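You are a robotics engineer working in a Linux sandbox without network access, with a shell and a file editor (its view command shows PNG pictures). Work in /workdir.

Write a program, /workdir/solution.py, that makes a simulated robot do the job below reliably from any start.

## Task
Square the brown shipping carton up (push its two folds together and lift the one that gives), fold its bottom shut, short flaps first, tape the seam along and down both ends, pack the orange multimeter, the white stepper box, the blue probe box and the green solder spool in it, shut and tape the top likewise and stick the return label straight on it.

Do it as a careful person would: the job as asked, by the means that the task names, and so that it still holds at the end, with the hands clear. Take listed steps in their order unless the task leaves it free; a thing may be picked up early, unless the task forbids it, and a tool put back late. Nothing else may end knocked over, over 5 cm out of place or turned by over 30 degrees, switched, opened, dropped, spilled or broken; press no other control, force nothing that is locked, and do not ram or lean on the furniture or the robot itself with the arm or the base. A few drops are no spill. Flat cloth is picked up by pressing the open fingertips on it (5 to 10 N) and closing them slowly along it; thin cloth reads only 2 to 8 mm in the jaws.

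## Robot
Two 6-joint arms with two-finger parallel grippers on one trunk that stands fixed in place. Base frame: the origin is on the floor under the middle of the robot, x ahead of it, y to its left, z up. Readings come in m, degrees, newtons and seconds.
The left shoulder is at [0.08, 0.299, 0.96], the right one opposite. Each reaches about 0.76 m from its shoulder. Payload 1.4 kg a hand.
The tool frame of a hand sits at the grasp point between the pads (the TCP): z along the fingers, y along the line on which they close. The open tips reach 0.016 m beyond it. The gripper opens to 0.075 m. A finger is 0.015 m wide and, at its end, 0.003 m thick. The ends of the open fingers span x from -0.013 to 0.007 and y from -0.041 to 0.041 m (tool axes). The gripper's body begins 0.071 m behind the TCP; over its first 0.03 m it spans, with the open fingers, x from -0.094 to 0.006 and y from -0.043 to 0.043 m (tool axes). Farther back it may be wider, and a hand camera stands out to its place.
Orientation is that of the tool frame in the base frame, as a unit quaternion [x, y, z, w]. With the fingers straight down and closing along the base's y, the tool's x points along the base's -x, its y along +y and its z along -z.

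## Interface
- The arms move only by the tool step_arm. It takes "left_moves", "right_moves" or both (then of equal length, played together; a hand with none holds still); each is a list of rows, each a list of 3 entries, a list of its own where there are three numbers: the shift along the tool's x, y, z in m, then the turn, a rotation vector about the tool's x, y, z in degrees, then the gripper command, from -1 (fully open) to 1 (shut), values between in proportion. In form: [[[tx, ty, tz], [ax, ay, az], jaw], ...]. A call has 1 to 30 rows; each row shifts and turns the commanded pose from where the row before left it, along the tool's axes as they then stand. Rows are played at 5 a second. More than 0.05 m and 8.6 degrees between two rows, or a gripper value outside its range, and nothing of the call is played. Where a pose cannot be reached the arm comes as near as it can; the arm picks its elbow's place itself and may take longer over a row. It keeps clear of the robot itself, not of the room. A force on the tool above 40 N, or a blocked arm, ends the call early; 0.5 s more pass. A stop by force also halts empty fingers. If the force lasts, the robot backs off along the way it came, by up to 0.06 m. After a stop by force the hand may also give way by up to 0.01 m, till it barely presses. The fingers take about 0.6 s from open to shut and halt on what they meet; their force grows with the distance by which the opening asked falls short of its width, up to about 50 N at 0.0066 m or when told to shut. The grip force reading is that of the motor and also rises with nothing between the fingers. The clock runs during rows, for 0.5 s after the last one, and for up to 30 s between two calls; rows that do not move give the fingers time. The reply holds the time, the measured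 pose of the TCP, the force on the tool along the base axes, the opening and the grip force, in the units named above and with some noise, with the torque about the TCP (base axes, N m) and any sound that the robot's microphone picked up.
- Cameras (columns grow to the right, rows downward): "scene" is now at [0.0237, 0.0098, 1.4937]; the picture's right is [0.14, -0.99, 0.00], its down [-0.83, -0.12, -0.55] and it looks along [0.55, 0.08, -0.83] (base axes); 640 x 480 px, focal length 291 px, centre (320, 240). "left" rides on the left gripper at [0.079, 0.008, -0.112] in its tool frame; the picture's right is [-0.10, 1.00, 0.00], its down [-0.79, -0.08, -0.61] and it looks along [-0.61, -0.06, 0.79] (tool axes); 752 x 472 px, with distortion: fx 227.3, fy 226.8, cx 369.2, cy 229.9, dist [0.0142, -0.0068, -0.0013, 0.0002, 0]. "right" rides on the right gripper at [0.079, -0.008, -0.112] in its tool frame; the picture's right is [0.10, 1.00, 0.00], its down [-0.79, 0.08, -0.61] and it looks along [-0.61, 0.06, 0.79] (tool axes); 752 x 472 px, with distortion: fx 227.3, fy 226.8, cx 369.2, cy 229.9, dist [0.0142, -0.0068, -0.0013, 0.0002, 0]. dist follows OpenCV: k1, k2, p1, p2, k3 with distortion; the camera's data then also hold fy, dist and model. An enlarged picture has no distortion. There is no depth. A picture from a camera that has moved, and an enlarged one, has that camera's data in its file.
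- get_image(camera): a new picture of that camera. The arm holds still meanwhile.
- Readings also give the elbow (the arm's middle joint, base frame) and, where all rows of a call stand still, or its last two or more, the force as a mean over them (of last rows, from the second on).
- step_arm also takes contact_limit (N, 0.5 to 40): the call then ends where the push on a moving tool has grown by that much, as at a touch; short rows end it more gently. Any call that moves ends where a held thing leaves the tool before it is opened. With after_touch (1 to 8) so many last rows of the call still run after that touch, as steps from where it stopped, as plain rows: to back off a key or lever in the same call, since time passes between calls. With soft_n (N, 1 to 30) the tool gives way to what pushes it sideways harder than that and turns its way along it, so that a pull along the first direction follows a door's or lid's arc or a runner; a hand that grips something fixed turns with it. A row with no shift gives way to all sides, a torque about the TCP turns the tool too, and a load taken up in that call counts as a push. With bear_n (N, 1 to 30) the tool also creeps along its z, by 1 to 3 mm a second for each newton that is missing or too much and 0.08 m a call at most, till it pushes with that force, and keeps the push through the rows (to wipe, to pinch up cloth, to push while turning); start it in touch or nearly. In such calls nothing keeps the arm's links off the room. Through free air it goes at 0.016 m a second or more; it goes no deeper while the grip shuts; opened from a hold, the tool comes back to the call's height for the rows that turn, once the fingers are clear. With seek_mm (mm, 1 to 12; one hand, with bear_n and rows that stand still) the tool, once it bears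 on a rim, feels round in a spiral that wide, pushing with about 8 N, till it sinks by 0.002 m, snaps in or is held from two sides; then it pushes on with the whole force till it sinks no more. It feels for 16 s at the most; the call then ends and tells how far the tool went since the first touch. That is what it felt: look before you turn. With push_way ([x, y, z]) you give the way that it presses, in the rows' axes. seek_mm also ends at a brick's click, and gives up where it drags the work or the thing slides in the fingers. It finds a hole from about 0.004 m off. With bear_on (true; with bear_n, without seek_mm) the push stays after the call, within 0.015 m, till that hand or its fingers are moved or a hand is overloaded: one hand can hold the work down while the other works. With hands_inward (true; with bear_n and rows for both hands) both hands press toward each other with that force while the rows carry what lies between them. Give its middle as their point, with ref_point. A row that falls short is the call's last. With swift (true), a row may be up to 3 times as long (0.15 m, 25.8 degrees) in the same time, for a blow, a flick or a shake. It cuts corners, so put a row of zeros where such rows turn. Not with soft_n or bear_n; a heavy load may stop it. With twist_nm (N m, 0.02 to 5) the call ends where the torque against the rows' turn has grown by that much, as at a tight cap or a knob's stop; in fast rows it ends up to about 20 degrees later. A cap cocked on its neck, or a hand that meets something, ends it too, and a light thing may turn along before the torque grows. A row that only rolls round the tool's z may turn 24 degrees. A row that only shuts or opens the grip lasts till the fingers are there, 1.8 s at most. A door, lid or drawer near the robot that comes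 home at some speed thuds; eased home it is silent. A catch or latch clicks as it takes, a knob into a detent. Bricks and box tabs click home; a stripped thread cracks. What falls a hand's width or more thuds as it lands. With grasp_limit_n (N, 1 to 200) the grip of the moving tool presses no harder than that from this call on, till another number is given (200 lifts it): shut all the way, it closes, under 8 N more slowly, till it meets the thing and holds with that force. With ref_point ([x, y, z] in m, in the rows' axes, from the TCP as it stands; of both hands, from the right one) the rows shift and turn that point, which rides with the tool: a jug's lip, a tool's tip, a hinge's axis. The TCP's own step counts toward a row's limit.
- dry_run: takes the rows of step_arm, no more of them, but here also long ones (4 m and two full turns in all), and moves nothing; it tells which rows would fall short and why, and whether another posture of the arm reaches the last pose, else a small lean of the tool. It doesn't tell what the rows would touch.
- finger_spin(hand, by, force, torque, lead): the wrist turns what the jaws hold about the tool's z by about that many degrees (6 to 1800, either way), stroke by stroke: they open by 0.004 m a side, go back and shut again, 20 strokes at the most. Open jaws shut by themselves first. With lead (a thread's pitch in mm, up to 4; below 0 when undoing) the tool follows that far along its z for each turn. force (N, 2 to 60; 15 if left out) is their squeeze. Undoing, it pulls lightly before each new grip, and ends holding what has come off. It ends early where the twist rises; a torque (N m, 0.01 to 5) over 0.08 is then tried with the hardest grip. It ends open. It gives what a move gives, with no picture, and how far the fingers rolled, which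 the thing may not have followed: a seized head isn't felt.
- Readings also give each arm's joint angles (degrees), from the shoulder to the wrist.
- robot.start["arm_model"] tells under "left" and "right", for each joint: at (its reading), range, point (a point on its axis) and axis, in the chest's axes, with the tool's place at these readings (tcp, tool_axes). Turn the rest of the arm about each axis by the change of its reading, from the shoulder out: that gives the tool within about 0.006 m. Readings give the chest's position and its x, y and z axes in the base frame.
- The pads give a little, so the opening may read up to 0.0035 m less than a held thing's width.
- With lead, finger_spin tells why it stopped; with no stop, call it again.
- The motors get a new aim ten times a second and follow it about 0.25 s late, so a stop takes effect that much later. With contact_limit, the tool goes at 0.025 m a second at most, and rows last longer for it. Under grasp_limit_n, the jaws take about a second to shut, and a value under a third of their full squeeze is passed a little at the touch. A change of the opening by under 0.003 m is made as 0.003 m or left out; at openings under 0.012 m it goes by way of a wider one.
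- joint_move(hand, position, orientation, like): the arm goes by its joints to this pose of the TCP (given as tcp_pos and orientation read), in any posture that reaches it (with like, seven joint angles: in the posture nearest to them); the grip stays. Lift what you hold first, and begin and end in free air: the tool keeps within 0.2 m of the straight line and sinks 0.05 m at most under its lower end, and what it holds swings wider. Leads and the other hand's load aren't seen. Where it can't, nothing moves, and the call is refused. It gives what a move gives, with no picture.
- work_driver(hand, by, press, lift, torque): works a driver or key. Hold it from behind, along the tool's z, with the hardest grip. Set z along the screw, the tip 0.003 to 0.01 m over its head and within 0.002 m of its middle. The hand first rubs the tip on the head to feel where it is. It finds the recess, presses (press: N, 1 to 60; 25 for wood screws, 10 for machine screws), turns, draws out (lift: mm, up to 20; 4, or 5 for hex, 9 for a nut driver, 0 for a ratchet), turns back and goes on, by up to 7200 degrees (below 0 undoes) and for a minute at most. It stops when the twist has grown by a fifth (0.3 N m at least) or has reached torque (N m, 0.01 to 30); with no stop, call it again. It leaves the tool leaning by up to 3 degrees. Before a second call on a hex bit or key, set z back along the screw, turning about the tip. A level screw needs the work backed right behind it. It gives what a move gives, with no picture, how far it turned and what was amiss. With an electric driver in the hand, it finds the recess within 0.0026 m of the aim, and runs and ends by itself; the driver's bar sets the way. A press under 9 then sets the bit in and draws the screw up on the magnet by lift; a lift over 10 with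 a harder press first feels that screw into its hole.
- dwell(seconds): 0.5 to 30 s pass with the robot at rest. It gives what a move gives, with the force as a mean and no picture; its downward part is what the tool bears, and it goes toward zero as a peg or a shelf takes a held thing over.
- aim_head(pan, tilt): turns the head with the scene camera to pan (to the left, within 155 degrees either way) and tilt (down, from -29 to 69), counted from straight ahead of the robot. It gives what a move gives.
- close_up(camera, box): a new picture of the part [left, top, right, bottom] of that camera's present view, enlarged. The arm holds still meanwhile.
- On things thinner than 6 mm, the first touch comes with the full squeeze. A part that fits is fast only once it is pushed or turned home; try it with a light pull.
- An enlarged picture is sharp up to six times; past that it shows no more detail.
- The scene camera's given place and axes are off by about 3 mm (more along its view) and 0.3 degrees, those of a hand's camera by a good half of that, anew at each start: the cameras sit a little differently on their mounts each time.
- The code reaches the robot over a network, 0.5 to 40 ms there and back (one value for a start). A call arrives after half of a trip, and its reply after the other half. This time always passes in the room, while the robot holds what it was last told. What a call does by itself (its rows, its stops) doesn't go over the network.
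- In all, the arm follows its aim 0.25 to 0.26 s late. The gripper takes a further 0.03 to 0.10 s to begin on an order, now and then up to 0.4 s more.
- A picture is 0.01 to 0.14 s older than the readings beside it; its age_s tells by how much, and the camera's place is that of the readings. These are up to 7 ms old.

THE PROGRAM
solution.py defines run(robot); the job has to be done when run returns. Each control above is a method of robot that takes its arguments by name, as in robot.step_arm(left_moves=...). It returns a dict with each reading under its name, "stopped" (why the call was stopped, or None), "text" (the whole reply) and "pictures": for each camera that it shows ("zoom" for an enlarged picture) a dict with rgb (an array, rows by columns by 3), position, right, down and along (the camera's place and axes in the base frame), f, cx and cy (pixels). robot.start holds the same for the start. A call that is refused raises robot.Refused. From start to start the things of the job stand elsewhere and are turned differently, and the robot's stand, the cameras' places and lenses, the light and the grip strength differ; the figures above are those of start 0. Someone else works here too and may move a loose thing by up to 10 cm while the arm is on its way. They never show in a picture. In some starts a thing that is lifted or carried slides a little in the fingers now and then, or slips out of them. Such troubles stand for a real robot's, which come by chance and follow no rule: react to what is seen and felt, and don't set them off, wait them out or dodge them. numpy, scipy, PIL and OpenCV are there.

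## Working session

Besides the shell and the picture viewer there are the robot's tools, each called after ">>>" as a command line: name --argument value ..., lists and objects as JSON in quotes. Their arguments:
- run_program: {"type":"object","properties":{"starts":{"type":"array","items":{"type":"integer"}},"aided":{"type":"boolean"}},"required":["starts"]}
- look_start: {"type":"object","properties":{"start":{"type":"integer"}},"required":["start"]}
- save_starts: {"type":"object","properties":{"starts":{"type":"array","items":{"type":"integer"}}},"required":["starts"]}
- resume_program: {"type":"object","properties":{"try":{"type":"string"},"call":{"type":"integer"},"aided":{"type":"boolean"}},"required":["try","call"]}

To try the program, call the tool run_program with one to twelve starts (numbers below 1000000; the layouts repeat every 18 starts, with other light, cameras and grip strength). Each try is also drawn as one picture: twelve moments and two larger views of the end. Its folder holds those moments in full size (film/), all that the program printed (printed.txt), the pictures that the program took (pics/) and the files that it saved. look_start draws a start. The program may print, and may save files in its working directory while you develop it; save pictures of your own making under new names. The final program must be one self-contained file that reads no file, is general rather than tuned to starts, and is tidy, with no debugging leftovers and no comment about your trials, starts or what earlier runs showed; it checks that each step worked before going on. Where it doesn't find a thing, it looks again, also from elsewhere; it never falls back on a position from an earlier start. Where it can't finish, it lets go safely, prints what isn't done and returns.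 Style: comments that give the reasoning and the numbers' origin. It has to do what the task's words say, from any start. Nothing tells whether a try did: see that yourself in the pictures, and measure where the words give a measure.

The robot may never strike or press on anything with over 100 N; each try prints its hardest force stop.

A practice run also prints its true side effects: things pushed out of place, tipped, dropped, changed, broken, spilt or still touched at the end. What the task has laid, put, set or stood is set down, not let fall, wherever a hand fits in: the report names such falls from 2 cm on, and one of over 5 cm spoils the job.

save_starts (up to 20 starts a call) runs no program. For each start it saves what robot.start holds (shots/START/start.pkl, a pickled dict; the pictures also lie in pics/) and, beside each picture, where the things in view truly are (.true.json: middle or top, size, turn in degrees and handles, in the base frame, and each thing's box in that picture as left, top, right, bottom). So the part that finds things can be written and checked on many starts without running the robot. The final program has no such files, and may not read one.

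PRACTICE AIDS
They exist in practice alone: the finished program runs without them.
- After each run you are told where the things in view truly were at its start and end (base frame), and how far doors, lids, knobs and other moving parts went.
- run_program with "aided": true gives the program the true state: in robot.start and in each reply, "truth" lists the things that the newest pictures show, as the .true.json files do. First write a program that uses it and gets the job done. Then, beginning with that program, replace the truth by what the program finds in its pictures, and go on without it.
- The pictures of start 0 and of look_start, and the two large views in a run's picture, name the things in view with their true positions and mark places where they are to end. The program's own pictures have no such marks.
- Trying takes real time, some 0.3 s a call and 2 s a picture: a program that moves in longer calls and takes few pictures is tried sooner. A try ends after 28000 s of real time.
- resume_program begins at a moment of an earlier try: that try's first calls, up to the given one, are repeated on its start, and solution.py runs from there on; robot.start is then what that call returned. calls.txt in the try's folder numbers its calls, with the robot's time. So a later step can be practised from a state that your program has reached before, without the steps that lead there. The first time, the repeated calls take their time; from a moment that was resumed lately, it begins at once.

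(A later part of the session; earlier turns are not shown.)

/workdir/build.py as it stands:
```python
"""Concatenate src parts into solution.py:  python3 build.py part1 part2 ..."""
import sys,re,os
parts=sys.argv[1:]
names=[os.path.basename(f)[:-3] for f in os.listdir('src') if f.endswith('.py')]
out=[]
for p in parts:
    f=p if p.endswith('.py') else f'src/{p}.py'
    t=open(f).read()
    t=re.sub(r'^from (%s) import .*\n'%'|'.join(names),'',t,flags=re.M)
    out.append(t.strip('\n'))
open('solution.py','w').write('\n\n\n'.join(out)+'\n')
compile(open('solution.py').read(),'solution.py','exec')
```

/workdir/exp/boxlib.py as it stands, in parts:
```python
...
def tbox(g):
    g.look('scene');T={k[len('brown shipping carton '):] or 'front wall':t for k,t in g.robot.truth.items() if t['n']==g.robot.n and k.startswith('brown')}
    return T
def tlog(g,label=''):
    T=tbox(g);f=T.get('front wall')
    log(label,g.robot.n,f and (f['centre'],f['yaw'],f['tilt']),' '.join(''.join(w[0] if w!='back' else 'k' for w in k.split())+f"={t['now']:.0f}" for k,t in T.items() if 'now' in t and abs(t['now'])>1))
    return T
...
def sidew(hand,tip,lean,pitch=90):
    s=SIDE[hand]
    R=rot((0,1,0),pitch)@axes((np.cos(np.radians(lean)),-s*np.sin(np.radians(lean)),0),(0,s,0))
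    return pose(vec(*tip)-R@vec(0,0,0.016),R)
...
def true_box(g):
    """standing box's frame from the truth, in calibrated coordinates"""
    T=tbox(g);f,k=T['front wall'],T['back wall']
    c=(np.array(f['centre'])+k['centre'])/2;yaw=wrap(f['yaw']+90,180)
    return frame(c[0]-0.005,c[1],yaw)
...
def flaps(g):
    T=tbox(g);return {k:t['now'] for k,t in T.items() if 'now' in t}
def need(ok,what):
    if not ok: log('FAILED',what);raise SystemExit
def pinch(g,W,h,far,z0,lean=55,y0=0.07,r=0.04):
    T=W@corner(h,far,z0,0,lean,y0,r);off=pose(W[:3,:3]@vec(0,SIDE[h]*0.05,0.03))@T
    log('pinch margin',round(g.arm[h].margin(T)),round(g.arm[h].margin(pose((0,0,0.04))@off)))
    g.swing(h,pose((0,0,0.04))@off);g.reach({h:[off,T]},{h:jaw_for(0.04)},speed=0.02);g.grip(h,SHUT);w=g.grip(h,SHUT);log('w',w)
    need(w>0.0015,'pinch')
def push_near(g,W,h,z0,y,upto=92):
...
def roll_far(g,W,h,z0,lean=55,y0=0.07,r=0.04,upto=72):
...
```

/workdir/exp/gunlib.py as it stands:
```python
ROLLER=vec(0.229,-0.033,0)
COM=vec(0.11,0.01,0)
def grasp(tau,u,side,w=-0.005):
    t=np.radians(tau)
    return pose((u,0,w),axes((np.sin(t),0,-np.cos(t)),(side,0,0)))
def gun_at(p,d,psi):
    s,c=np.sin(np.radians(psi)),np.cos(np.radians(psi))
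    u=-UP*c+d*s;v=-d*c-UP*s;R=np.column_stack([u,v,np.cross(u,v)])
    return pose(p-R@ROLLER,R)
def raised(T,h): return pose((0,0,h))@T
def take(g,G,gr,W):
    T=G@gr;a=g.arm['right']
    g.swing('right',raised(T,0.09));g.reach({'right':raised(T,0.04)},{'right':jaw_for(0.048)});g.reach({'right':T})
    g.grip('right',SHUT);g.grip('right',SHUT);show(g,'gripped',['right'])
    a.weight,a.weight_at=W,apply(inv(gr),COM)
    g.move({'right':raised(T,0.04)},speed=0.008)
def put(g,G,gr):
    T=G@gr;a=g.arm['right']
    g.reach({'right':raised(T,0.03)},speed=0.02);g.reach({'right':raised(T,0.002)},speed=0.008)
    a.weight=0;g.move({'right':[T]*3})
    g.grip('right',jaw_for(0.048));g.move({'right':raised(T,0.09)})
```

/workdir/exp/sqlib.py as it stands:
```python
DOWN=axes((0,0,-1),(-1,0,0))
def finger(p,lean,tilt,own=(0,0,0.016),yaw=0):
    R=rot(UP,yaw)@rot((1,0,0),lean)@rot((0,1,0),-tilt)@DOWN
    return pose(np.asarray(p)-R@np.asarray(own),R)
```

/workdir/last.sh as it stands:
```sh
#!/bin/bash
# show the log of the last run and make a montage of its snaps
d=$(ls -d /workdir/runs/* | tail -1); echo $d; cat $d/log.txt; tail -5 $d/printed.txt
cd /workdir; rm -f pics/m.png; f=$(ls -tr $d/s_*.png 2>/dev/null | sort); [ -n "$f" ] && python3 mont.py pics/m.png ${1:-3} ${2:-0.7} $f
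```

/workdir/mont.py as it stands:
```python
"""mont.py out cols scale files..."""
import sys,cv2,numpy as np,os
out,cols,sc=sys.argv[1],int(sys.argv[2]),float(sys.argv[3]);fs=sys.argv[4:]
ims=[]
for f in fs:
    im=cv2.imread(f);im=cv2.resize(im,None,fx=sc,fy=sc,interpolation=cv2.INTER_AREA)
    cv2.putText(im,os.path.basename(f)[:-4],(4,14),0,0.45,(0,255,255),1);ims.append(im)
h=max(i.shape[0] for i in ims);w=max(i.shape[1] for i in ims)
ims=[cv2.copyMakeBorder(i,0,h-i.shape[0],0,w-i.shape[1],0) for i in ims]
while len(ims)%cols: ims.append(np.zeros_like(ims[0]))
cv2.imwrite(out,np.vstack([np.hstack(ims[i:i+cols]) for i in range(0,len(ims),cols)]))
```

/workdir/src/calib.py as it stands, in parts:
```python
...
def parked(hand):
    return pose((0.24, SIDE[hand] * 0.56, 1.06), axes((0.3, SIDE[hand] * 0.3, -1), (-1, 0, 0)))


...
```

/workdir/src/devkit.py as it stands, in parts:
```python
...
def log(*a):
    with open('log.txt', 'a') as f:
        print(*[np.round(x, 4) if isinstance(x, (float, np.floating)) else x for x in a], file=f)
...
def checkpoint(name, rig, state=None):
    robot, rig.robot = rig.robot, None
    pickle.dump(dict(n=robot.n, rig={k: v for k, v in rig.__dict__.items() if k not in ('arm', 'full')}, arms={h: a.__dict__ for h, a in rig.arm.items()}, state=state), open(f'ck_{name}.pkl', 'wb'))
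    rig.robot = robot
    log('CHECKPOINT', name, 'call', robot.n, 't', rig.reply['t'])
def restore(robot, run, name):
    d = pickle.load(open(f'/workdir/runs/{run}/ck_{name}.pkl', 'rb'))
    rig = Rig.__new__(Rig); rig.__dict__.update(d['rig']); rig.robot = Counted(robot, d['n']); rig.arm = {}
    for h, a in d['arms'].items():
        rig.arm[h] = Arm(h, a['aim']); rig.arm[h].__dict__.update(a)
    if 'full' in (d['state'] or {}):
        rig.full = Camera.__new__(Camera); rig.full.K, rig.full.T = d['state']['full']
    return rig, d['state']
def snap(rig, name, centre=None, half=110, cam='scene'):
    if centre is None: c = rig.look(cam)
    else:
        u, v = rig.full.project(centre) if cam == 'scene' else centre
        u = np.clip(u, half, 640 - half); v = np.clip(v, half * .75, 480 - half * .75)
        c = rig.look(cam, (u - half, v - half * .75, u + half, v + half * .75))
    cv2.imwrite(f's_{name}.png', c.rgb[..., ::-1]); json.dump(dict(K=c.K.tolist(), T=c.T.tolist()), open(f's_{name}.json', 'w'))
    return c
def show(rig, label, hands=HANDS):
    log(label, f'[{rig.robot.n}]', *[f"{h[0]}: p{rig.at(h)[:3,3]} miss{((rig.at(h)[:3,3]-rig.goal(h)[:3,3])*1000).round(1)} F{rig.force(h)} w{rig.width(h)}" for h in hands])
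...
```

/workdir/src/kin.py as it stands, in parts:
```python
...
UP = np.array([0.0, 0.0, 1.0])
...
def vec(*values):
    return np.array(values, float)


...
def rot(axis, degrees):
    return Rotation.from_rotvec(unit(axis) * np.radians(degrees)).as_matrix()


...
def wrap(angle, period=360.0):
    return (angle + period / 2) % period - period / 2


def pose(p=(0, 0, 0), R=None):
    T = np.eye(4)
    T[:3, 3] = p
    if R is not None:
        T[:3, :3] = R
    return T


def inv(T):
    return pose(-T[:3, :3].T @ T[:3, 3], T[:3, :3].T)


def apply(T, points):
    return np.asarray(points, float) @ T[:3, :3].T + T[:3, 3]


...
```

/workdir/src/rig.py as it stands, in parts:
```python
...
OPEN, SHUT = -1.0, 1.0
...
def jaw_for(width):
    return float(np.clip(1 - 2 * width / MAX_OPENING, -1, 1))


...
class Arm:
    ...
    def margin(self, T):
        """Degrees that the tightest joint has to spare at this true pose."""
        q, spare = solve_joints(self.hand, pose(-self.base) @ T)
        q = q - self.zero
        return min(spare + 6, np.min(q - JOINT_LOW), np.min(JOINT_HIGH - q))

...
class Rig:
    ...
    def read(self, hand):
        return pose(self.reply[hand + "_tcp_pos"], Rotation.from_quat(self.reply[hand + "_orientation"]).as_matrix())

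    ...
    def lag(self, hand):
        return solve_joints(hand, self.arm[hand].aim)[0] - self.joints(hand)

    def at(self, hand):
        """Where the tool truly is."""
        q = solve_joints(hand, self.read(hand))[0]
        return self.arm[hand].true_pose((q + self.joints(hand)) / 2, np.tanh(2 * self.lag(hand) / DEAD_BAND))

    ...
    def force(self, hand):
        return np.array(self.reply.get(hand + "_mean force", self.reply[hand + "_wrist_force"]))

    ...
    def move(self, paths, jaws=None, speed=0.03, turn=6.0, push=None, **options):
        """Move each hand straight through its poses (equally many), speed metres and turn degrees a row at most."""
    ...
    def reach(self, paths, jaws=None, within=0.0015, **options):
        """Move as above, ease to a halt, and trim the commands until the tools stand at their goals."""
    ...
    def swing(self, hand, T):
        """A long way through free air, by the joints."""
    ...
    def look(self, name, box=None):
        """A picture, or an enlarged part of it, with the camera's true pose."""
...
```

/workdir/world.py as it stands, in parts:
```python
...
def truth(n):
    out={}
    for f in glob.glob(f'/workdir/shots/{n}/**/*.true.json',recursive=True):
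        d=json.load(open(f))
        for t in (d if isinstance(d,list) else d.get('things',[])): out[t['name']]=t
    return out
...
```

>>> resume_program --try "038_start0" --call 279 --aided true

```text
start 0: the program ran to its end; ended at 305 s after 45 calls; force stops 0; side effects: none; picture: runs/040_start0/film.png
truly, at the start (base frame, m): brown shipping carton middle [0.487, 0.125, 0.742], turned -90.0 degrees; orange multimeter middle [0.372, 0.333, 0.755], turned 164.0 degrees; brown shipping carton inside top [0.447, 0.125, 0.818], turned -90.0 degrees; white stepper box middle [0.362, 0.445, 0.759], turned -40.0 degrees; blue probe box middle [0.495, 0.316, 0.752], turned -167.0 degrees; green solder spool middle [0.492, -0.36, 0.754], turned -75.0 degrees; return label middle [0.597, 0.36, 0.815], turned -90.0 degrees; brown shipping carton back bottom flap middle [0.403, -0.025, 0.751], turned to 0.0 degrees (shut 90.0, open 0.0); brown shipping carton left bottom flap middle [0.407, 0.16, 0.748], turned to 0.0 degrees (shut 90.0, open 0.0); brown shipping carton front bottom flap middle [0.403, 0.125, 0.742], turned to 0.0 degrees (shut 90.0, open 0.0); brown shipping carton back wall middle [0.487, -0.025, 0.751], turned to 178.0 degrees (shut 90.0, open 0.0); brown shipping carton left wall middle [0.487, 0.16, 0.748], turned to 2.0 degrees (shut 90.0, open 0.0); brown shipping carton left top flap middle [0.567, 0.16, 0.748], turned to 0.0 degrees (shut 90.0, open 0.0); brown shipping carton back top flap middle [0.571, -0.025, 0.751], turned to 0.0 degrees (shut 90.0, open 0.0); white sleeve middle [0.399, 0.586, 0.762], turned 90.0 degrees; label feeder middle [0.623, 0.36, 0.777], turned -90.0 degrees
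truly, at the end (base frame, m): brown shipping carton middle [0.411, -0.013, 0.857], turned -60.0 degrees; orange multimeter middle [0.372, 0.333, 0.755], turned 164.0 degrees; brown shipping carton inside top [0.476, 0.025, 0.899], turned -60.0 degrees; white stepper box middle [0.362, 0.445, 0.759], turned -40.0 degrees; blue probe box middle [0.495, 0.316, 0.752], turned -167.0 degrees; green solder spool middle [0.492, -0.36, 0.754], turned -75.0 degrees; return label middle [0.597, 0.36, 0.815], turned -90.0 degrees; brown shipping carton left bottom flap middle [0.439, 0.086, 0.897], turned to 95.1 degrees (shut 90.0, open 0.0); brown shipping carton back bottom flap middle [0.53, 0.051, 0.942], turned to 24.0 degrees (shut 90.0, open 0.0); brown shipping carton left wall middle [0.422, 0.12, 0.859], turned to 88.2 degrees (shut 90.0, open 0.0); brown shipping carton front bottom flap middle [0.431, -0.001, 0.931], turned to 43.2 degrees (shut 90.0, open 0.0); brown shipping carton back wall middle [0.546, 0.06, 0.862], turned to 91.8 degrees (shut 90.0, open 0.0); brown shipping carton left top flap middle [0.421, 0.128, 0.78], turned to -11.1 degrees (shut 90.0, open 0.0); brown shipping carton right bottom flap middle [0.516, -0.04, 0.897], turned to 96.9 degrees (shut 90.0, open 0.0); brown shipping carton back top flap middle [0.548, 0.061, 0.778], turned to 0.8 degrees (shut 90.0, open 0.0); brown shipping carton right wall middle [0.535, -0.073, 0.86], turned to 88.2 degrees (shut 90.0, open 0.0)
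truly, parts that move: brown shipping carton back bottom flap turns from 90 (shut) to 0 (open) degrees: 0 at the start, 0 to 47.6 on the way, 24 at the end; brown shipping carton left bottom flap turns from 90 (shut) to 0 (open) degrees: 0 at the start, 0 to 95.3 on the way, 95.1 at the end; brown shipping carton front bottom flap turns from 90 (shut) to 0 (open) degrees: 0 at the start, -0.8 to 87.9 on the way, 43.2 at the end; brown shipping carton back wall turns from 90 (shut) to 0 (open) degrees: 178 at the start, 87.6 to 178 on the way, 91.8 at the end; brown shipping carton left wall turns from 90 (shut) to 0 (open) degrees: 2 at the start, 2 to 92.4 on the way, 88.2 at the end; brown shipping carton left top flap turns from 90 (shut) to 0 (open) degrees: 0 at the start, -29.9 to 0 on the way, -11.1 at the end; brown shipping carton back top flap turns from 90 (shut) to 0 (open) degrees: 0 at the start, -1.2 to 1 on the way, 0.8 at the end; brown shipping carton right bottom flap turns from 90 (shut) to 0 (open) degrees: 97 at the start, 96.9 to 97 on the way, 96.9 at the end
```

```bash
cd /workdir; ./last.sh 3 0.6
```

```text
/workdir/runs/040_start0
pinch margin 44 40
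w 0.0025
margins [65, 65, 72]
15 [290] l: p[0.5    0.1275 0.9554] miss[-1.9 -0.6  1.3] F[8.2 0.1 0.1] w0.0027 r: p[0.3754 0.0461 0.9739] miss[ 3.2  0.  -1.7] F[-14.4  -6.4  -2.3] w0.0
 291 ([0.39, 0.0, 0.863], -69.0, 90) fbf=15 rbf=97 lbf=95 kbf=2 lw=87 kw=93
30 [292] l: p[0.5004 0.1279 0.9558] miss[-1.5 -0.2  1.6] F[7.7 0.3 0.2] w0.0027 r: p[0.3853 0.0487 0.9617] miss[-0.8 -2.7 -8.9] F[-15.2  -6.6  -0.1] w0.0
 293 ([0.39, 0.001, 0.862], -69.0, 90) fbf=29 rbf=97 lbf=95 kbf=1 lw=87 kw=93
45 [294] l: p[0.5012 0.1283 0.9558] miss[-0.8  0.2  1.6] F[6.  1.1 0.1] w0.0027 r: p[0.3939 0.0523 0.9552] miss[-4.4 -3.8 -6.7] F[-12.2  -4.5   2.6] w0.0
 295 ([0.391, 0.001, 0.862], -69.0, 90) fbf=41 rbf=97 lbf=95 kbf=1 rw=87 lw=87 kw=93
60 [296] l: p[0.5018 0.1294 0.9558] miss[-0.2  1.3  1.6] F[ 4.1 -0.4 -0.2] w0.0027 r: p[0.4019 0.056  0.9461] miss[-6.  -3.8 -4. ] F[-10.2  -5.2   3. ] w0.0
 297 ([0.391, 0.001, 0.862], -69.0, 90) fbf=55 rbf=97 lbf=95 kbf=1 rw=87 lw=87 kw=93
75 [298] l: p[0.5024 0.1306 0.9557] miss[0.5 2.4 1.5] F[ 1.2  0.  -0.3] w0.0027 r: p[0.4064 0.0587 0.9379] miss[-8.1 -3.7  1.9] F[-9.4 -4.7  7.1] w0.0
 299 ([0.392, 0.002, 0.861], -69.0, 90) fbf=65 rbf=97 lbf=95 rw=87 lw=87 kw=93 ftf=-2
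92 [300] l: p[0.5032 0.1318 0.9561] miss[1.3 3.7 1.9] F[ 1.4 -0.1  0. ] w0.0025 r: p[0.41   0.0612 0.923 ] miss[-7.4 -2.3  4.5] F[-1.6 -1.5  9.4] w0.0
 301 ([0.393, 0.003, 0.861], -69.0, 89) fbf=88 rbf=97 lbf=95 rw=87 lw=87 kw=93 ftf=-2
released 305 ([0.392, 0.003, 0.861], -69.0, 89) fbf=43 rbf=97 lbf=95 rw=87 lw=87 kw=93
margins [44, 35, 12]
15 [308] l: p[0.4827 0.1238 0.9514] miss[-7.4  0.2 -1.2] F[6.8 1.  7. ] w0.0027
 309 ([0.382, -0.002, 0.861], -69.0, 90) fbf=43 rbf=97 lbf=95 kbf=13 rw=87 lw=87 kw=93 ktf=-1
30 [310] l: p[0.471  0.1196 0.9463] miss[-8.   0.3 -1.3] F[4.3 0.1 7.5] w0.0027
 311 ([0.382, -0.002, 0.861], -69.0, 90) fbf=43 rbf=97 lbf=95 kbf=28 rw=88 lw=88 kw=92
45 [312] l: p[0.4627 0.1164 0.9386] miss[-6.8  0.8 -1.2] F[2.8 0.6 5.9] w0.0027
 313 ([0.384, -0.001, 0.861], -69.0, 90) fbf=43 rbf=97 lbf=95 kbf=43 rw=88 lw=88 kw=92
60 [314] l: p[0.4657 0.1096 0.9494] miss[ 3.5 -3.3 19.8] F[-2.9  6.  21.8] w0.0032
 315 ([0.409, 0.001, 0.854], -70.0, 77) fbf=44 rbf=97 lbf=95 kbf=47 rw=88 lw=88 kw=92 ltf=-4
72 [316] l: p[0.4559 0.0913 0.9533] miss[ -2.4 -20.   33.1] F[-3.1  1.6 17.5] w0.0029
 317 ([0.421, -0.019, 0.851], -72.0, 65) fbf=44 rbf=97 lbf=95 kbf=48 rw=87 lw=87 kw=93 ltf=-30
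released 323 ([0.411, -0.013, 0.857], -60.0, 88) fbf=43 rbf=97 lbf=95 kbf=24 rw=88 lw=88 kw=92 ltf=-11
CHECKPOINT long call 324 t 304.6
```

View /workdir/pics/m.png

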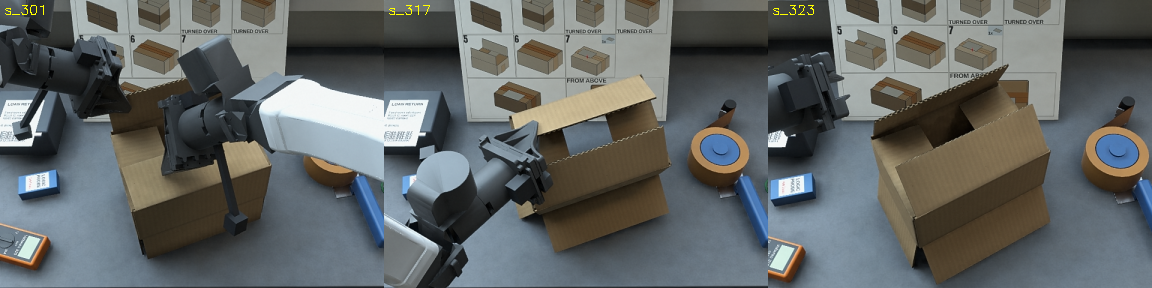

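```bash
cd /workdir; cat > exp/e21.py <<'EOF'
def run(robot):
    g,st=restore(robot,'038_start0','over')
    W=true_box(g)
    pinch(g,W,'left',1,0.076,75,0.082,0.035)
    push_near(g,W,'right',0.076,0.07)
    g.swing('right',parked('right'))
    roll_far(g,W,'left',0.076,75,0.082,0.035,78)
    snap(g,f'{g.robot.n}',W[:3,3]+0.18*UP,110)
    checkpoint('long',g,st)
    f=flaps(g);need(min(f['front bottom flap'],f['back bottom flap'])>30,'long flaps')
    g.swing('left',parked('left'))
    G=pose((0.4247,-0.288,0.769),rot(UP,10))
    A=grasp(0,0.02,-1);B=grasp(15,0.04,1)
    take(g,G,A,4.0)
    G2=pose((0.36,-0.38,0.769),rot(UP,62))
    g.move({'right':raised(G2@A,0.06)},speed=0.02)
    put(g,G2,A)
    take(g,G2,B,4.0);g.move({'right':raised(G2@B,0.2)})
    W=true_box(g)
    P=lambda z:W@sidew('left',(0,0.06,0.076+0.093+z),50,90)
    g.swing('left',P(0.10));g.reach({'left':P(0.065)},{'left':OPEN})
    for z,F,w in ((0.04,2,0.075),(0.02,6,0.065),(0.005,9,0.055),(0.002,12,0.05)):
        g.move({'left':[P(z)]*2},{'left':jaw_for(w)},speed=0.008,push={'left':-F*UP});show(g,z,['left']);tlog(g)
    snap(g,f'{g.robot.n}',W[:3,3]+0.18*UP,110)
    checkpoint('held',g,st)
EOF
sed -i 's/raise SystemExit/raise Failed(what)/' exp/boxlib.py
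python3 build.py kin rig calib devkit exp/sqlib.py exp/boxlib.py exp/gunlib.py exp/e21.py
```

```text
(no output)
```

>>> resume_program --try "038_start0" --call 279 --aided true

```text
start 0: the program crashed; ended at 347 s after 77 calls; force stops 0; side effects: pc gun is still touched; picture: runs/041_start0/film.png
truly, at the start (base frame, m): brown shipping carton middle [0.487, 0.125, 0.742], turned -90.0 degrees; orange multimeter middle [0.372, 0.333, 0.755], turned 164.0 degrees; brown shipping carton inside top [0.447, 0.125, 0.818], turned -90.0 degrees; white stepper box middle [0.362, 0.445, 0.759], turned -40.0 degrees; blue probe box middle [0.495, 0.316, 0.752], turned -167.0 degrees; green solder spool middle [0.492, -0.36, 0.754], turned -75.0 degrees; return label middle [0.597, 0.36, 0.815], turned -90.0 degrees; brown shipping carton back bottom flap middle [0.403, -0.025, 0.751], turned to 0.0 degrees (shut 90.0, open 0.0); brown shipping carton left bottom flap middle [0.407, 0.16, 0.748], turned to 0.0 degrees (shut 90.0, open 0.0); brown shipping carton front bottom flap middle [0.403, 0.125, 0.742], turned to 0.0 degrees (shut 90.0, open 0.0); brown shipping carton back wall middle [0.487, -0.025, 0.751], turned to 178.0 degrees (shut 90.0, open 0.0); brown shipping carton left wall middle [0.487, 0.16, 0.748], turned to 2.0 degrees (shut 90.0, open 0.0); brown shipping carton left top flap middle [0.567, 0.16, 0.748], turned to 0.0 degrees (shut 90.0, open 0.0); brown shipping carton back top flap middle [0.571, -0.025, 0.751], turned to 0.0 degrees (shut 90.0, open 0.0); white sleeve middle [0.399, 0.586, 0.762], turned 90.0 degrees; label feeder middle [0.623, 0.36, 0.777], turned -90.0 degrees
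truly, at the end (base frame, m): brown shipping carton middle [0.399, -0.001, 0.861], turned -68.0 degrees; orange multimeter middle [0.372, 0.333, 0.755], turned 164.0 degrees; brown shipping carton inside top [0.47, 0.028, 0.901], turned -68.0 degrees; white stepper box middle [0.362, 0.445, 0.759], turned -40.0 degrees; blue probe box middle [0.495, 0.316, 0.752], turned -167.0 degrees; green solder spool middle [0.492, -0.36, 0.754], turned -75.0 degrees; return label middle [0.597, 0.36, 0.815], turned -90.0 degrees; blue tape gun middle [0.388, -0.299, 0.971], turned 62.0 degrees; digit tube middle [0.457, -0.519, 0.778], turned -82.0 degrees; digit tube middle [0.509, -0.519, 0.778], turned -95.0 degrees; digit tube middle [0.457, -0.565, 0.778], turned -104.0 degrees; digit tube middle [0.509, -0.565, 0.778], turned -78.0 degrees; brown shipping carton right wall middle [0.513, -0.078, 0.861], turned to 88.1 degrees (shut 90.0, open 0.0); tube rack middle [0.483, -0.565, 0.748], turned -90.0 degrees; digit tube middle [0.457, -0.611, 0.778], turned -65.0 degrees; brown shipping carton right bottom flap middle [0.5, -0.042, 0.899], turned to 96.9 degrees (shut 90.0, open 0.0)
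truly, parts that move: brown shipping carton back bottom flap turns from 90 (shut) to 0 (open) degrees: 0 at the start, -0.1 to 76.7 on the way, 37.2 at the end; brown shipping carton left bottom flap turns from 90 (shut) to 0 (open) degrees: 0 at the start, 0 to 95.3 on the way, 95.1 at the end; brown shipping carton front bottom flap turns from 90 (shut) to 0 (open) degrees: 0 at the start, -0.8 to 89.7 on the way, 43.9 at the end; brown shipping carton back wall turns from 90 (shut) to 0 (open) degrees: 178 at the start, 90.5 to 178 on the way, 91.9 at the end; brown shipping carton left wall turns from 90 (shut) to 0 (open) degrees: 2 at the start, 2 to 89.5 on the way, 88.1 at the end; brown shipping carton left top flap turns from 90 (shut) to 0 (open) degrees: 0 at the start, 0 to 0 on the way, -0 at the end; brown shipping carton back top flap turns from 90 (shut) to 0 (open) degrees: 0 at the start, -0.8 to 3.2 on the way, 1.5 at the end; brown shipping carton right bottom flap turns from 90 (shut) to 0 (open) degrees: 97 at the start, 96.9 to 97 on the way, 96.9 at the end
Traceback (most recent call last):
  File "solution.py", line 747, in run
    W=true_box(g)
  File "solution.py", line 640, in true_box
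    T=tbox(g);f,k=T['front wall'],T['back wall']
                                  ~^^^^^^^^^^^^^
KeyError: 'back wall'
```

```bash
cd /workdir; ./last.sh 2 0.7
```

```text
/workdir/runs/041_start0
pinch margin 26 20
w 0.0025
margins [65, 65, 71]
15 [287] l: p[0.4968 0.1384 0.9432] miss[ 0.  -3.1 -1. ] F[4.3 3.7 3.5] w0.0027 r: p[0.3717 0.0534 0.9718] miss[ 3.1 -2.1 -3.8] F[-13.4  -6.1  -2.2] w0.0
 288 ([0.393, -0.003, 0.862], -68.0, 90) fbf=14 rbf=97 lbf=95 lw=87 kw=93
30 [289] l: p[0.4987 0.1391 0.9433] miss[ 1.9 -2.4 -0.8] F[4.8 3.  3.2] w0.0027 r: p[0.3781 0.0548 0.9582] miss[ -4.5  -6.  -12.3] F[-15.6  -8.2  -0.9] w0.0
 290 ([0.396, -0.003, 0.862], -68.0, 90) fbf=22 rbf=97 lbf=95 kbf=2 lw=87 kw=93 ktf=3
45 [291] l: p[0.4991 0.14   0.9429] miss[ 2.3 -1.5 -1.3] F[2.1 2.7 3.4] w0.0027 r: p[0.3885 0.0603 0.9532] miss[-6.3 -5.2 -8.7] F[-14.8  -6.6   2.7] w0.0
 292 ([0.396, -0.003, 0.861], -68.0, 90) fbf=37 rbf=97 lbf=95 kbf=2 lw=87 kw=93 ktf=3
60 [293] l: p[0.4997 0.1408 0.9432] miss[ 2.9 -0.7 -0.9] F[0.8 1.3 2.8] w0.0027 r: p[0.3956 0.0633 0.9455] miss[-8.8 -5.9 -4.5] F[-11.   -5.7   4.6] w0.0
 294 ([0.396, -0.003, 0.861], -68.0, 90) fbf=50 rbf=97 lbf=95 kbf=2 lw=87 kw=93 ktf=3
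75 [295] l: p[0.5006 0.1413 0.9434] miss[ 3.8 -0.2 -0.8] F[2.5 1.8 2.6] w0.0025 r: p[0.4012 0.0662 0.9371] miss[-9.7 -5.5  1.1] F[-9.5 -6.1  8.1] w0.0
 296 ([0.397, -0.002, 0.861], -68.0, 90) fbf=63 rbf=97 lbf=95 kbf=2 rw=87 lw=87 kw=93
92 [297] l: p[0.5006 0.1411 0.9434] miss[ 3.8 -0.4 -0.7] F[0.4 2.2 2.7] w0.0025 r: p[0.4047 0.0678 0.9214] miss[-9.1 -5.   2.9] F[-2.5 -0.7 11. ] w0.0
 298 ([0.397, -0.002, 0.861], -68.0, 90) fbf=89 rbf=97 lbf=95 kbf=2 rw=87 lw=87 kw=93
released 302 ([0.397, -0.002, 0.862], -68.0, 90) fbf=44 rbf=97 lbf=95 kbf=1 rw=87 lw=87 kw=93 ktf=3
margins [26, 28, -7]
15 [305] l: p[0.4845 0.1392 0.9417] miss[-2.8  1.3 -1.1] F[8.1 1.6 4.9] w0.0027
 306 ([0.389, -0.005, 0.861], -68.0, 90) fbf=44 rbf=97 lbf=95 kbf=13 rw=89 lw=89 kw=91
30 [307] l: p[0.4742 0.1354 0.9378] miss[-4.3  0.9 -1.1] F[5.2 0.8 4.1] w0.0027
 308 ([0.389, -0.005, 0.861], -68.0, 90) fbf=44 rbf=97 lbf=95 kbf=28 rw=89 lw=89 kw=91
45 [309] l: p[0.4683 0.1331 0.9297] miss[-2.6  1.5 -3. ] F[-1.3  2.8 10.3] w0.0027
 310 ([0.391, -0.004, 0.861], -69.0, 90) fbf=44 rbf=97 lbf=95 kbf=43 lw=90 kw=90 ktf=2
60 [311] l: p[0.4629 0.1301 0.9211] miss[-2.2  0.7 -3.4] F[-0.4  3.4  9.8] w0.0027
 312 ([0.392, -0.004, 0.861], -69.0, 90) fbf=44 rbf=97 lbf=95 kbf=59 lw=89 kw=91 ktf=2
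78 [313] l: p[0.4599 0.128  0.9085] miss[-1.1  0.2 -4.7] F[-0.8  2.6 10. ] w0.0027
 314 ([0.393, -0.004, 0.861], -69.0, 90) fbf=44 rbf=97 lbf=95 kbf=77 lw=89 kw=91 ktf=3
released 320 ([0.399, -0.001, 0.861], -68.0, 90) fbf=44 rbf=97 lbf=95 kbf=37 rw=88 lw=88 kw=92 ktf=2
CHECKPOINT long call 321 t 301.9
gripped [334] r: p[ 0.4477 -0.284   0.7655] miss[3.3 0.5 1.5] F[-0.17 -0.97 -0.36] w0.0217
  NOTE call 345 right hand out of reach, approached as far as the arm can: row 1 (row 1: the arm can't take that pose from this posture; short by 0.0 m and 3.0 degrees)
gripped [353] r: p[ 0.3792 -0.3455  0.7643] miss[ 0.4 -0.8  0.3] F[-1.19 -0.37 -0.11] w0.0219
    W=true_box(g)
  File "solution.py", line 640, in true_box
    T=tbox(g);f,k=T['front wall'],T['back wall']
                                  ~^^^^^^^^^^^^^
KeyError: 'back wall'
```

View /workdir/pics/m.png

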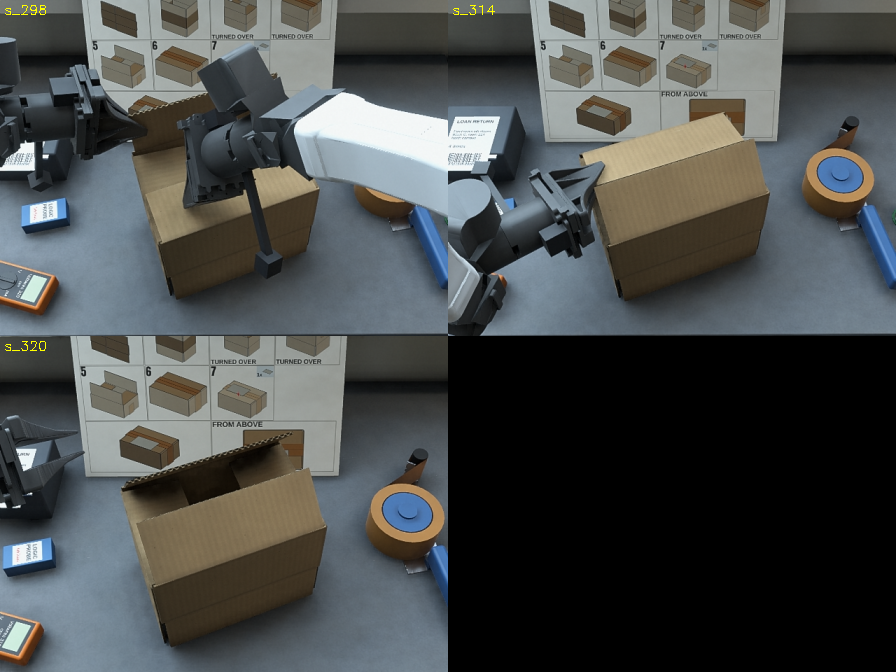

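```bash
cd /workdir; python3 - <<'EOF'
s=open('exp/boxlib.py').read()
s=s.replace("""T=tbox(g);f,k=T['front wall'],T['back wall']
    c=(np.array(f['centre'])+k['centre'])/2;yaw=wrap(f['yaw']+90,180)""","""T=tbox(g);f=T['front wall'];yaw=wrap(f['yaw']+90,180)
    c=np.array(f['centre'])+rot(UP,f['yaw']+90)@vec(0.0768,0,0)""")
open('exp/boxlib.py','w').write(s)
EOF
cat > exp/e22.py <<'EOF'
def run(robot):
    g,st=restore(robot,'041_start0','long')
    g.swing('left',parked('left'))
    W=true_box(g)
    G=pose((0.4247,-0.288,0.769),rot(UP,10))
    A=grasp(0,0.02,-1);B=grasp(15,0.04,1)
    take(g,G,A,4.0)
    G2=pose((0.36,-0.38,0.769),rot(UP,62))
    g.move({'right':raised(G2@A,0.06)},speed=0.02)
    put(g,G2,A)
    take(g,G2,B,4.0);g.move({'right':raised(G2@B,0.2)})
    P=lambda z:W@sidew('left',(0.002,0.06,0.076+0.093+z),50,90)
    g.swing('left',P(0.10));g.reach({'left':P(0.065)},{'left':OPEN})
    for z,F,w in ((0.04,2,0.075),(0.02,6,0.065),(0.005,9,0.055),(0.002,12,0.05)):
        g.move({'left':[P(z)]*2},{'left':jaw_for(w)},speed=0.008,push={'left':-F*UP});show(g,z,['left']);tlog(g)
    snap(g,f'{g.robot.n}',W[:3,3]+0.18*UP,110)
    W=true_box(g);log(W)
    d=W[:3,1];a=g.arm['right']
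    T=gun_at(apply(W,(0,-0.16,0.15)),d,45)@B
    log(a.margin(T))
    g.move({'right':raised(T,0.06)},speed=0.02);g.reach({'right':T});show(g,'gun',['right'])
    snap(g,f'{g.robot.n}',W[:3,3]+0.18*UP-0.1*d,110);log(g.robot.truth['blue tape gun']);log(g.at('right')@inv(B))
    snap(g,f'{g.robot.n}',apply(W,(0,-0.16,0.15)),40)
    c=g.look('right');cv2.imwrite('s_right.png',c.rgb[...,::-1])
    c=g.look('left');cv2.imwrite('s_left.png',c.rgb[...,::-1])
    checkpoint('held',g,dict(st,W=W))
EOF
python3 build.py kin rig calib devkit exp/sqlib.py exp/boxlib.py exp/gunlib.py exp/e22.py
```

```text
(no output)
```

>>> resume_program --try "041_start0" --call 321 --aided true

```text
start 0: the program ran to its end; ended at 364 s after 54 calls; force stops 0; side effects: pc carton back bottom is still touched; pc carton front bottom is still touched; pc gun is still touched; picture: runs/042_start0/film.png
truly, at the start (base frame, m): brown shipping carton middle [0.487, 0.125, 0.742], turned -90.0 degrees; orange multimeter middle [0.372, 0.333, 0.755], turned 164.0 degrees; brown shipping carton inside top [0.447, 0.125, 0.818], turned -90.0 degrees; white stepper box middle [0.362, 0.445, 0.759], turned -40.0 degrees; blue probe box middle [0.495, 0.316, 0.752], turned -167.0 degrees; green solder spool middle [0.492, -0.36, 0.754], turned -75.0 degrees; return label middle [0.597, 0.36, 0.815], turned -90.0 degrees; brown shipping carton back bottom flap middle [0.403, -0.025, 0.751], turned to 0.0 degrees (shut 90.0, open 0.0); brown shipping carton left bottom flap middle [0.407, 0.16, 0.748], turned to 0.0 degrees (shut 90.0, open 0.0); brown shipping carton front bottom flap middle [0.403, 0.125, 0.742], turned to 0.0 degrees (shut 90.0, open 0.0);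 brown shipping carton back wall middle [0.487, -0.025, 0.751], turned to 178.0 degrees (shut 90.0, open 0.0); brown shipping carton left wall middle [0.487, 0.16, 0.748], turned to 2.0 degrees (shut 90.0, open 0.0); brown shipping carton left top flap middle [0.567, 0.16, 0.748], turned to 0.0 degrees (shut 90.0, open 0.0); brown shipping carton back top flap middle [0.571, -0.025, 0.751], turned to 0.0 degrees (shut 90.0, open 0.0); white sleeve middle [0.399, 0.586, 0.762], turned 90.0 degrees; label feeder middle [0.623, 0.36, 0.777], turned -90.0 degrees
truly, at the end (base frame, m): brown shipping carton middle [0.397, -0.001, 0.861], turned -68.0 degrees; orange multimeter middle [0.372, 0.333, 0.755], turned 164.0 degrees; brown shipping carton inside top [0.468, 0.028, 0.901], turned -68.0 degrees; white stepper box middle [0.362, 0.445, 0.759], turned -40.0 degrees; blue probe box middle [0.495, 0.316, 0.752], turned -167.0 degrees; green solder spool middle [0.492, -0.36, 0.754], turned -75.0 degrees; brown shipping carton left bottom flap middle [0.44, 0.093, 0.9], turned to 95.1 degrees (shut 90.0, open 0.0); brown shipping carton left wall middle [0.427, 0.129, 0.861], turned to 87.8 degrees (shut 90.0, open 0.0); blue tape gun middle [0.576, -0.251, 0.953], turned 110.0 degrees; brown shipping carton back bottom flap middle [0.506, 0.038, 0.908], turned to 88.6 degrees (shut 90.0, open 0.0); brown shipping carton front bottom flap middle [0.433, 0.013, 0.907], turned to 90.5 degrees (shut 90.0, open 0.0); brown shipping carton back wall middle [0.541, 0.052, 0.861], turned to 92.1 degrees (shut 90.0, open 0.0); brown shipping carton left top flap middle [0.427, 0.129, 0.781], turned to -0.0 degrees (shut 90.0, open 0.0); brown shipping carton right bottom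 flap middle [0.499, -0.042, 0.899], turned to 96.8 degrees (shut 90.0, open 0.0); brown shipping carton back top flap middle [0.541, 0.052, 0.778], turned to 0.3 degrees (shut 90.0, open 0.0); brown shipping carton front top flap middle [0.398, -0.001, 0.778], turned to 1.1 degrees (shut 90.0, open 0.0)
truly, parts that move: brown shipping carton back bottom flap turns from 90 (shut) to 0 (open) degrees: 0 at the start, -0.1 to 88.6 on the way, 88.6 at the end; brown shipping carton left bottom flap turns from 90 (shut) to 0 (open) degrees: 0 at the start, 0 to 95.3 on the way, 95.1 at the end; brown shipping carton front bottom flap turns from 90 (shut) to 0 (open) degrees: 0 at the start, -0.8 to 90.5 on the way, 90.5 at the end; brown shipping carton back wall turns from 90 (shut) to 0 (open) degrees: 178 at the start, 90.5 to 178 on the way, 92.1 at the end; brown shipping carton left wall turns from 90 (shut) to 0 (open) degrees: 2 at the start, 2 to 89.5 on the way, 87.8 at the end; brown shipping carton left top flap turns from 90 (shut) to 0 (open) degrees: 0 at the start, 0 to 0 on the way, -0 at the end; brown shipping carton back top flap turns from 90 (shut) to 0 (open) degrees: 0 at the start, -0.8 to 3.4 on the way, 0.3 at the end; brown shipping carton right bottom flap turns from 90 (shut) to 0 (open) degrees: 97 at the start, 96.8 to 97 on the way, 96.8 at the end
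```

```bash
cd /workdir; ./last.sh 3 0.7
```

```text
/workdir/runs/042_start0
gripped [334] r: p[ 0.4485 -0.2841  0.7655] miss[4.1 0.5 1.5] F[-7.19 -1.55  1.94] w0.0217
gripped [350] r: p[ 0.3782 -0.3459  0.7631] miss[-0.6 -1.2 -0.9] F[-0.39  0.71  4.85] w0.0219
0.04 [357] l: p[0.4425 0.0982 0.9572] miss[ 2.5  2.7 -0.1] F[-1.7  0.9  5.7] w0.075
 358 ([0.399, -0.001, 0.861], -68.0, 90) lbf=95 lw=88 kbf=42 fbf=48 kw=92 rbf=97 rw=88
0.02 [359] l: p[0.4435 0.0984 0.9377] miss[3.6 2.9 0.4] F[-1.7 -0.5 10.3] w0.0651
 360 ([0.399, -0.001, 0.861], -68.0, 90) lbf=95 lw=88 kbf=60 fbf=67 kw=92 rbf=97 ktf=1
0.005 [361] l: p[0.4448 0.098  0.9234] miss[4.8 2.5 1.1] F[ 0.5 -0.1 12.6] w0.0554
 362 ([0.398, -0.001, 0.861], -68.0, 90) lbf=95 lw=88 kbf=77 fbf=83 kw=92 rbf=97 ktf=1
0.002 [363] l: p[0.4426 0.0989 0.9145] miss[ 2.6  3.4 -4.7] F[ 1.4 -0.6 15.7] w0.0503
 364 ([0.397, -0.001, 0.861], -68.0, 90) lbf=95 lw=88 kbf=88 fbf=90 kw=92 rbf=97
[[ 0.9272 -0.3746  0.      0.4632]
 [ 0.3746  0.9272  0.      0.0278]
 [ 0.      0.      1.      0.738 ]
 [ 0.      0.      0.      1.    ]]
43.7803
gun [371] r: p[ 0.5872 -0.2638  0.9965] miss[ 0.6  0.4 -1.8] F[ 2.33  0.79 -8.87] w0.0219
{'name': 'blue tape gun', 'centre': [0.575, -0.25, 0.953], 'size': [0.307, 0.125, 0.058], 'yaw': 110.0, 'tilt': 90, 'foot_top_z': [0.801, 1.106], 'handles': [[0.594, -0.301, 1.032]], 'n': 372}
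[[-0.2655  0.2603 -0.9283  0.5932]
 [ 0.6565 -0.6563 -0.3718 -0.2919]
 [-0.706  -0.7082  0.0033  1.0248]
 [ 0.      0.      0.      1.    ]]
CHECKPOINT held call 375 t 364.2
```

View /workdir/pics/m.png

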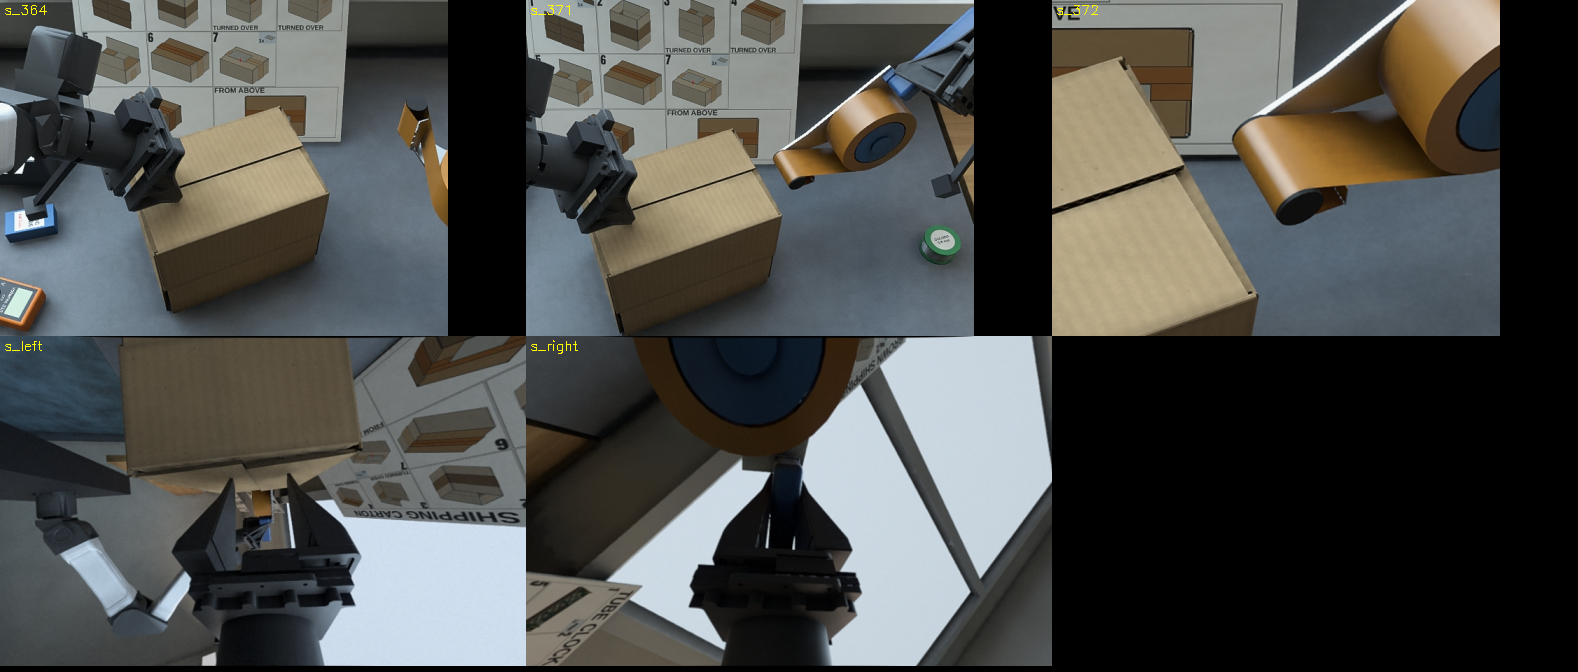

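```bash
cd /workdir; cat > exp/e23.py <<'EOF'
def run(robot):
    g,st=restore(robot,'042_start0','held');W=st['W']
    B=grasp(15,0.04,1);a=g.arm['right'];a.push_at=apply(inv(B),ROLLER);d=W[:3,1];top=0.169;R=0.012
    T=lambda y,z,psi:gun_at(apply(W,(0,y,z)),d,psi)@B
    def rep(n,pic=True,half=50):
        r=apply(inv(W)@g.at('right')@inv(B),ROLLER);log(n,f'[{g.robot.n}] roller',r,'F',W[:3,:3].T@g.force('right'),'Fl',W[:3,:3].T@g.force('left'),'lag',g.lag('right').round(1))
        if pic: snap(g,n,apply(W,r+vec(0,-0.01,0)),half);tlog(g)
    F=lambda y,z:{'right':d*y+UP*z}
    y0=-0.1135-R
    g.reach({'right':T(y0-0.01,top-0.035,45)});rep('00')
    g.move({'right':[T(y0,top-0.035,45)]*4},speed=0.004,push=F(4,0));rep('01')
    g.move({'right':[T(y0,top-0.02,45),T(y0,top,45)]},speed=0.005);rep('02')
    arc=[(-0.1135-R*np.cos(t),top+R*np.sin(t),4*np.cos(t),-5*np.sin(t)) for t in np.radians((30,60,90))]
    g.move({'right':[T(y,z,45-k*5) for k,(y,z,_,_) in enumerate(arc)]},speed=0.004,push={'right':[d*fy+UP*fz for _,_,fy,fz in arc]});rep('03')
    g.move({'right':[T(-0.08,top+R,15)]},speed=0.006);rep('04')
    g.move({'right':[T(-0.04,top+R,10)]},speed=0.006);rep('05')
    g.move({'right':[T(0.0,top+R,10)]},speed=0.006);rep('06',half=90)
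    log(g.reply['text'])
    checkpoint('half',g,st)
EOF
python3 build.py kin rig calib devkit exp/sqlib.py exp/boxlib.py exp/gunlib.py exp/e23.py
```

```text
(no output)
```

>>> resume_program --try "042_start0" --call 375 --aided true

```text
start 0: the program ran to its end; ended at 384 s after 23 calls; force stops 0; side effects: pc carton back bottom is still touched; pc carton front bottom is still touched; pc gun is still touched; picture: runs/043_start0/film.png
truly, at the start (base frame, m): brown shipping carton middle [0.487, 0.125, 0.742], turned -90.0 degrees; orange multimeter middle [0.372, 0.333, 0.755], turned 164.0 degrees; brown shipping carton inside top [0.447, 0.125, 0.818], turned -90.0 degrees; white stepper box middle [0.362, 0.445, 0.759], turned -40.0 degrees; blue probe box middle [0.495, 0.316, 0.752], turned -167.0 degrees; green solder spool middle [0.492, -0.36, 0.754], turned -75.0 degrees; return label middle [0.597, 0.36, 0.815], turned -90.0 degrees; brown shipping carton back bottom flap middle [0.403, -0.025, 0.751], turned to 0.0 degrees (shut 90.0, open 0.0); brown shipping carton left bottom flap middle [0.407, 0.16, 0.748], turned to 0.0 degrees (shut 90.0, open 0.0); brown shipping carton front bottom flap middle [0.403, 0.125, 0.742], turned to 0.0 degrees (shut 90.0, open 0.0); brown shipping carton back wall middle [0.487, -0.025, 0.751], turned to 178.0 degrees (shut 90.0, open 0.0); brown shipping carton left wall middle [0.487, 0.16, 0.748], turned to 2.0 degrees (shut 90.0, open 0.0); brown shipping carton left top flap middle [0.567, 0.16, 0.748], turned to 0.0 degrees (shut 90.0, open 0.0); brown shipping carton back top flap middle [0.571, -0.025, 0.751], turned to 0.0 degrees (shut 90.0, open 0.0); white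 sleeve middle [0.399, 0.586, 0.762], turned 90.0 degrees; label feeder middle [0.623, 0.36, 0.777], turned -90.0 degrees
truly, at the end (base frame, m): brown shipping carton middle [0.369, 0.041, 0.861], turned -77.0 degrees; orange multimeter middle [0.372, 0.333, 0.755], turned 164.0 degrees; brown shipping carton inside top [0.444, 0.058, 0.901], turned -77.0 degrees; white stepper box middle [0.362, 0.445, 0.759], turned -40.0 degrees; blue probe box middle [0.495, 0.316, 0.752], turned -167.0 degrees; green solder spool middle [0.492, -0.36, 0.754], turned -75.0 degrees; return label middle [0.597, 0.36, 0.815], turned -90.0 degrees; brown shipping carton left bottom flap middle [0.427, 0.127, 0.9], turned to 95.1 degrees (shut 90.0, open 0.0); brown shipping carton back bottom flap middle [0.483, 0.062, 0.908], turned to 88.6 degrees (shut 90.0, open 0.0); brown shipping carton front bottom flap middle [0.406, 0.049, 0.907], turned to 90.5 degrees (shut 90.0, open 0.0); blue tape gun middle [0.482, -0.107, 0.996], turned -146.0 degrees; brown shipping carton left wall middle [0.42, 0.164, 0.861], turned to 88.0 degrees (shut 90.0, open 0.0); brown shipping carton back wall middle [0.52, 0.07, 0.861], turned to 92.0 degrees (shut 90.0, open 0.0); brown shipping carton right bottom flap middle [0.462, -0.016, 0.899], turned to 96.8 degrees (shut 90.0, open 0.0); brown shipping carton left top flap middle [0.42, 0.164, 0.781], turned to -0.0 degrees (shut 90.0, open 0.0); brown shipping carton back top flap middle [0.52, 0.07, 0.778], turned to 0.3 degrees (shut 90.0, open 0.0)
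truly, parts that move: brown shipping carton back bottom flap turns from 90 (shut) to 0 (open) degrees: 0 at the start, 0 to 88.6 on the way, 88.6 at the end; brown shipping carton left bottom flap turns from 90 (shut) to 0 (open) degrees: 0 at the start, 0 to 95.1 on the way, 95.1 at the end; brown shipping carton front bottom flap turns from 90 (shut) to 0 (open) degrees: 0 at the start, 0 to 90.5 on the way, 90.5 at the end; brown shipping carton back wall turns from 90 (shut) to 0 (open) degrees: 178 at the start, 91.9 to 178 on the way, 92 at the end; brown shipping carton left wall turns from 90 (shut) to 0 (open) degrees: 2 at the start, 2 to 88.1 on the way, 88 at the end; brown shipping carton left top flap turns from 90 (shut) to 0 (open) degrees: 0 at the start, 0 to 0 on the way, -0 at the end; brown shipping carton back top flap turns from 90 (shut) to 0 (open) degrees: 0 at the start, 0 to 1.5 on the way, 0.3 at the end; brown shipping carton right bottom flap turns from 90 (shut) to 0 (open) degrees: 96.9 at the start, 96.8 to 96.9 on the way, 96.8 at the end
```

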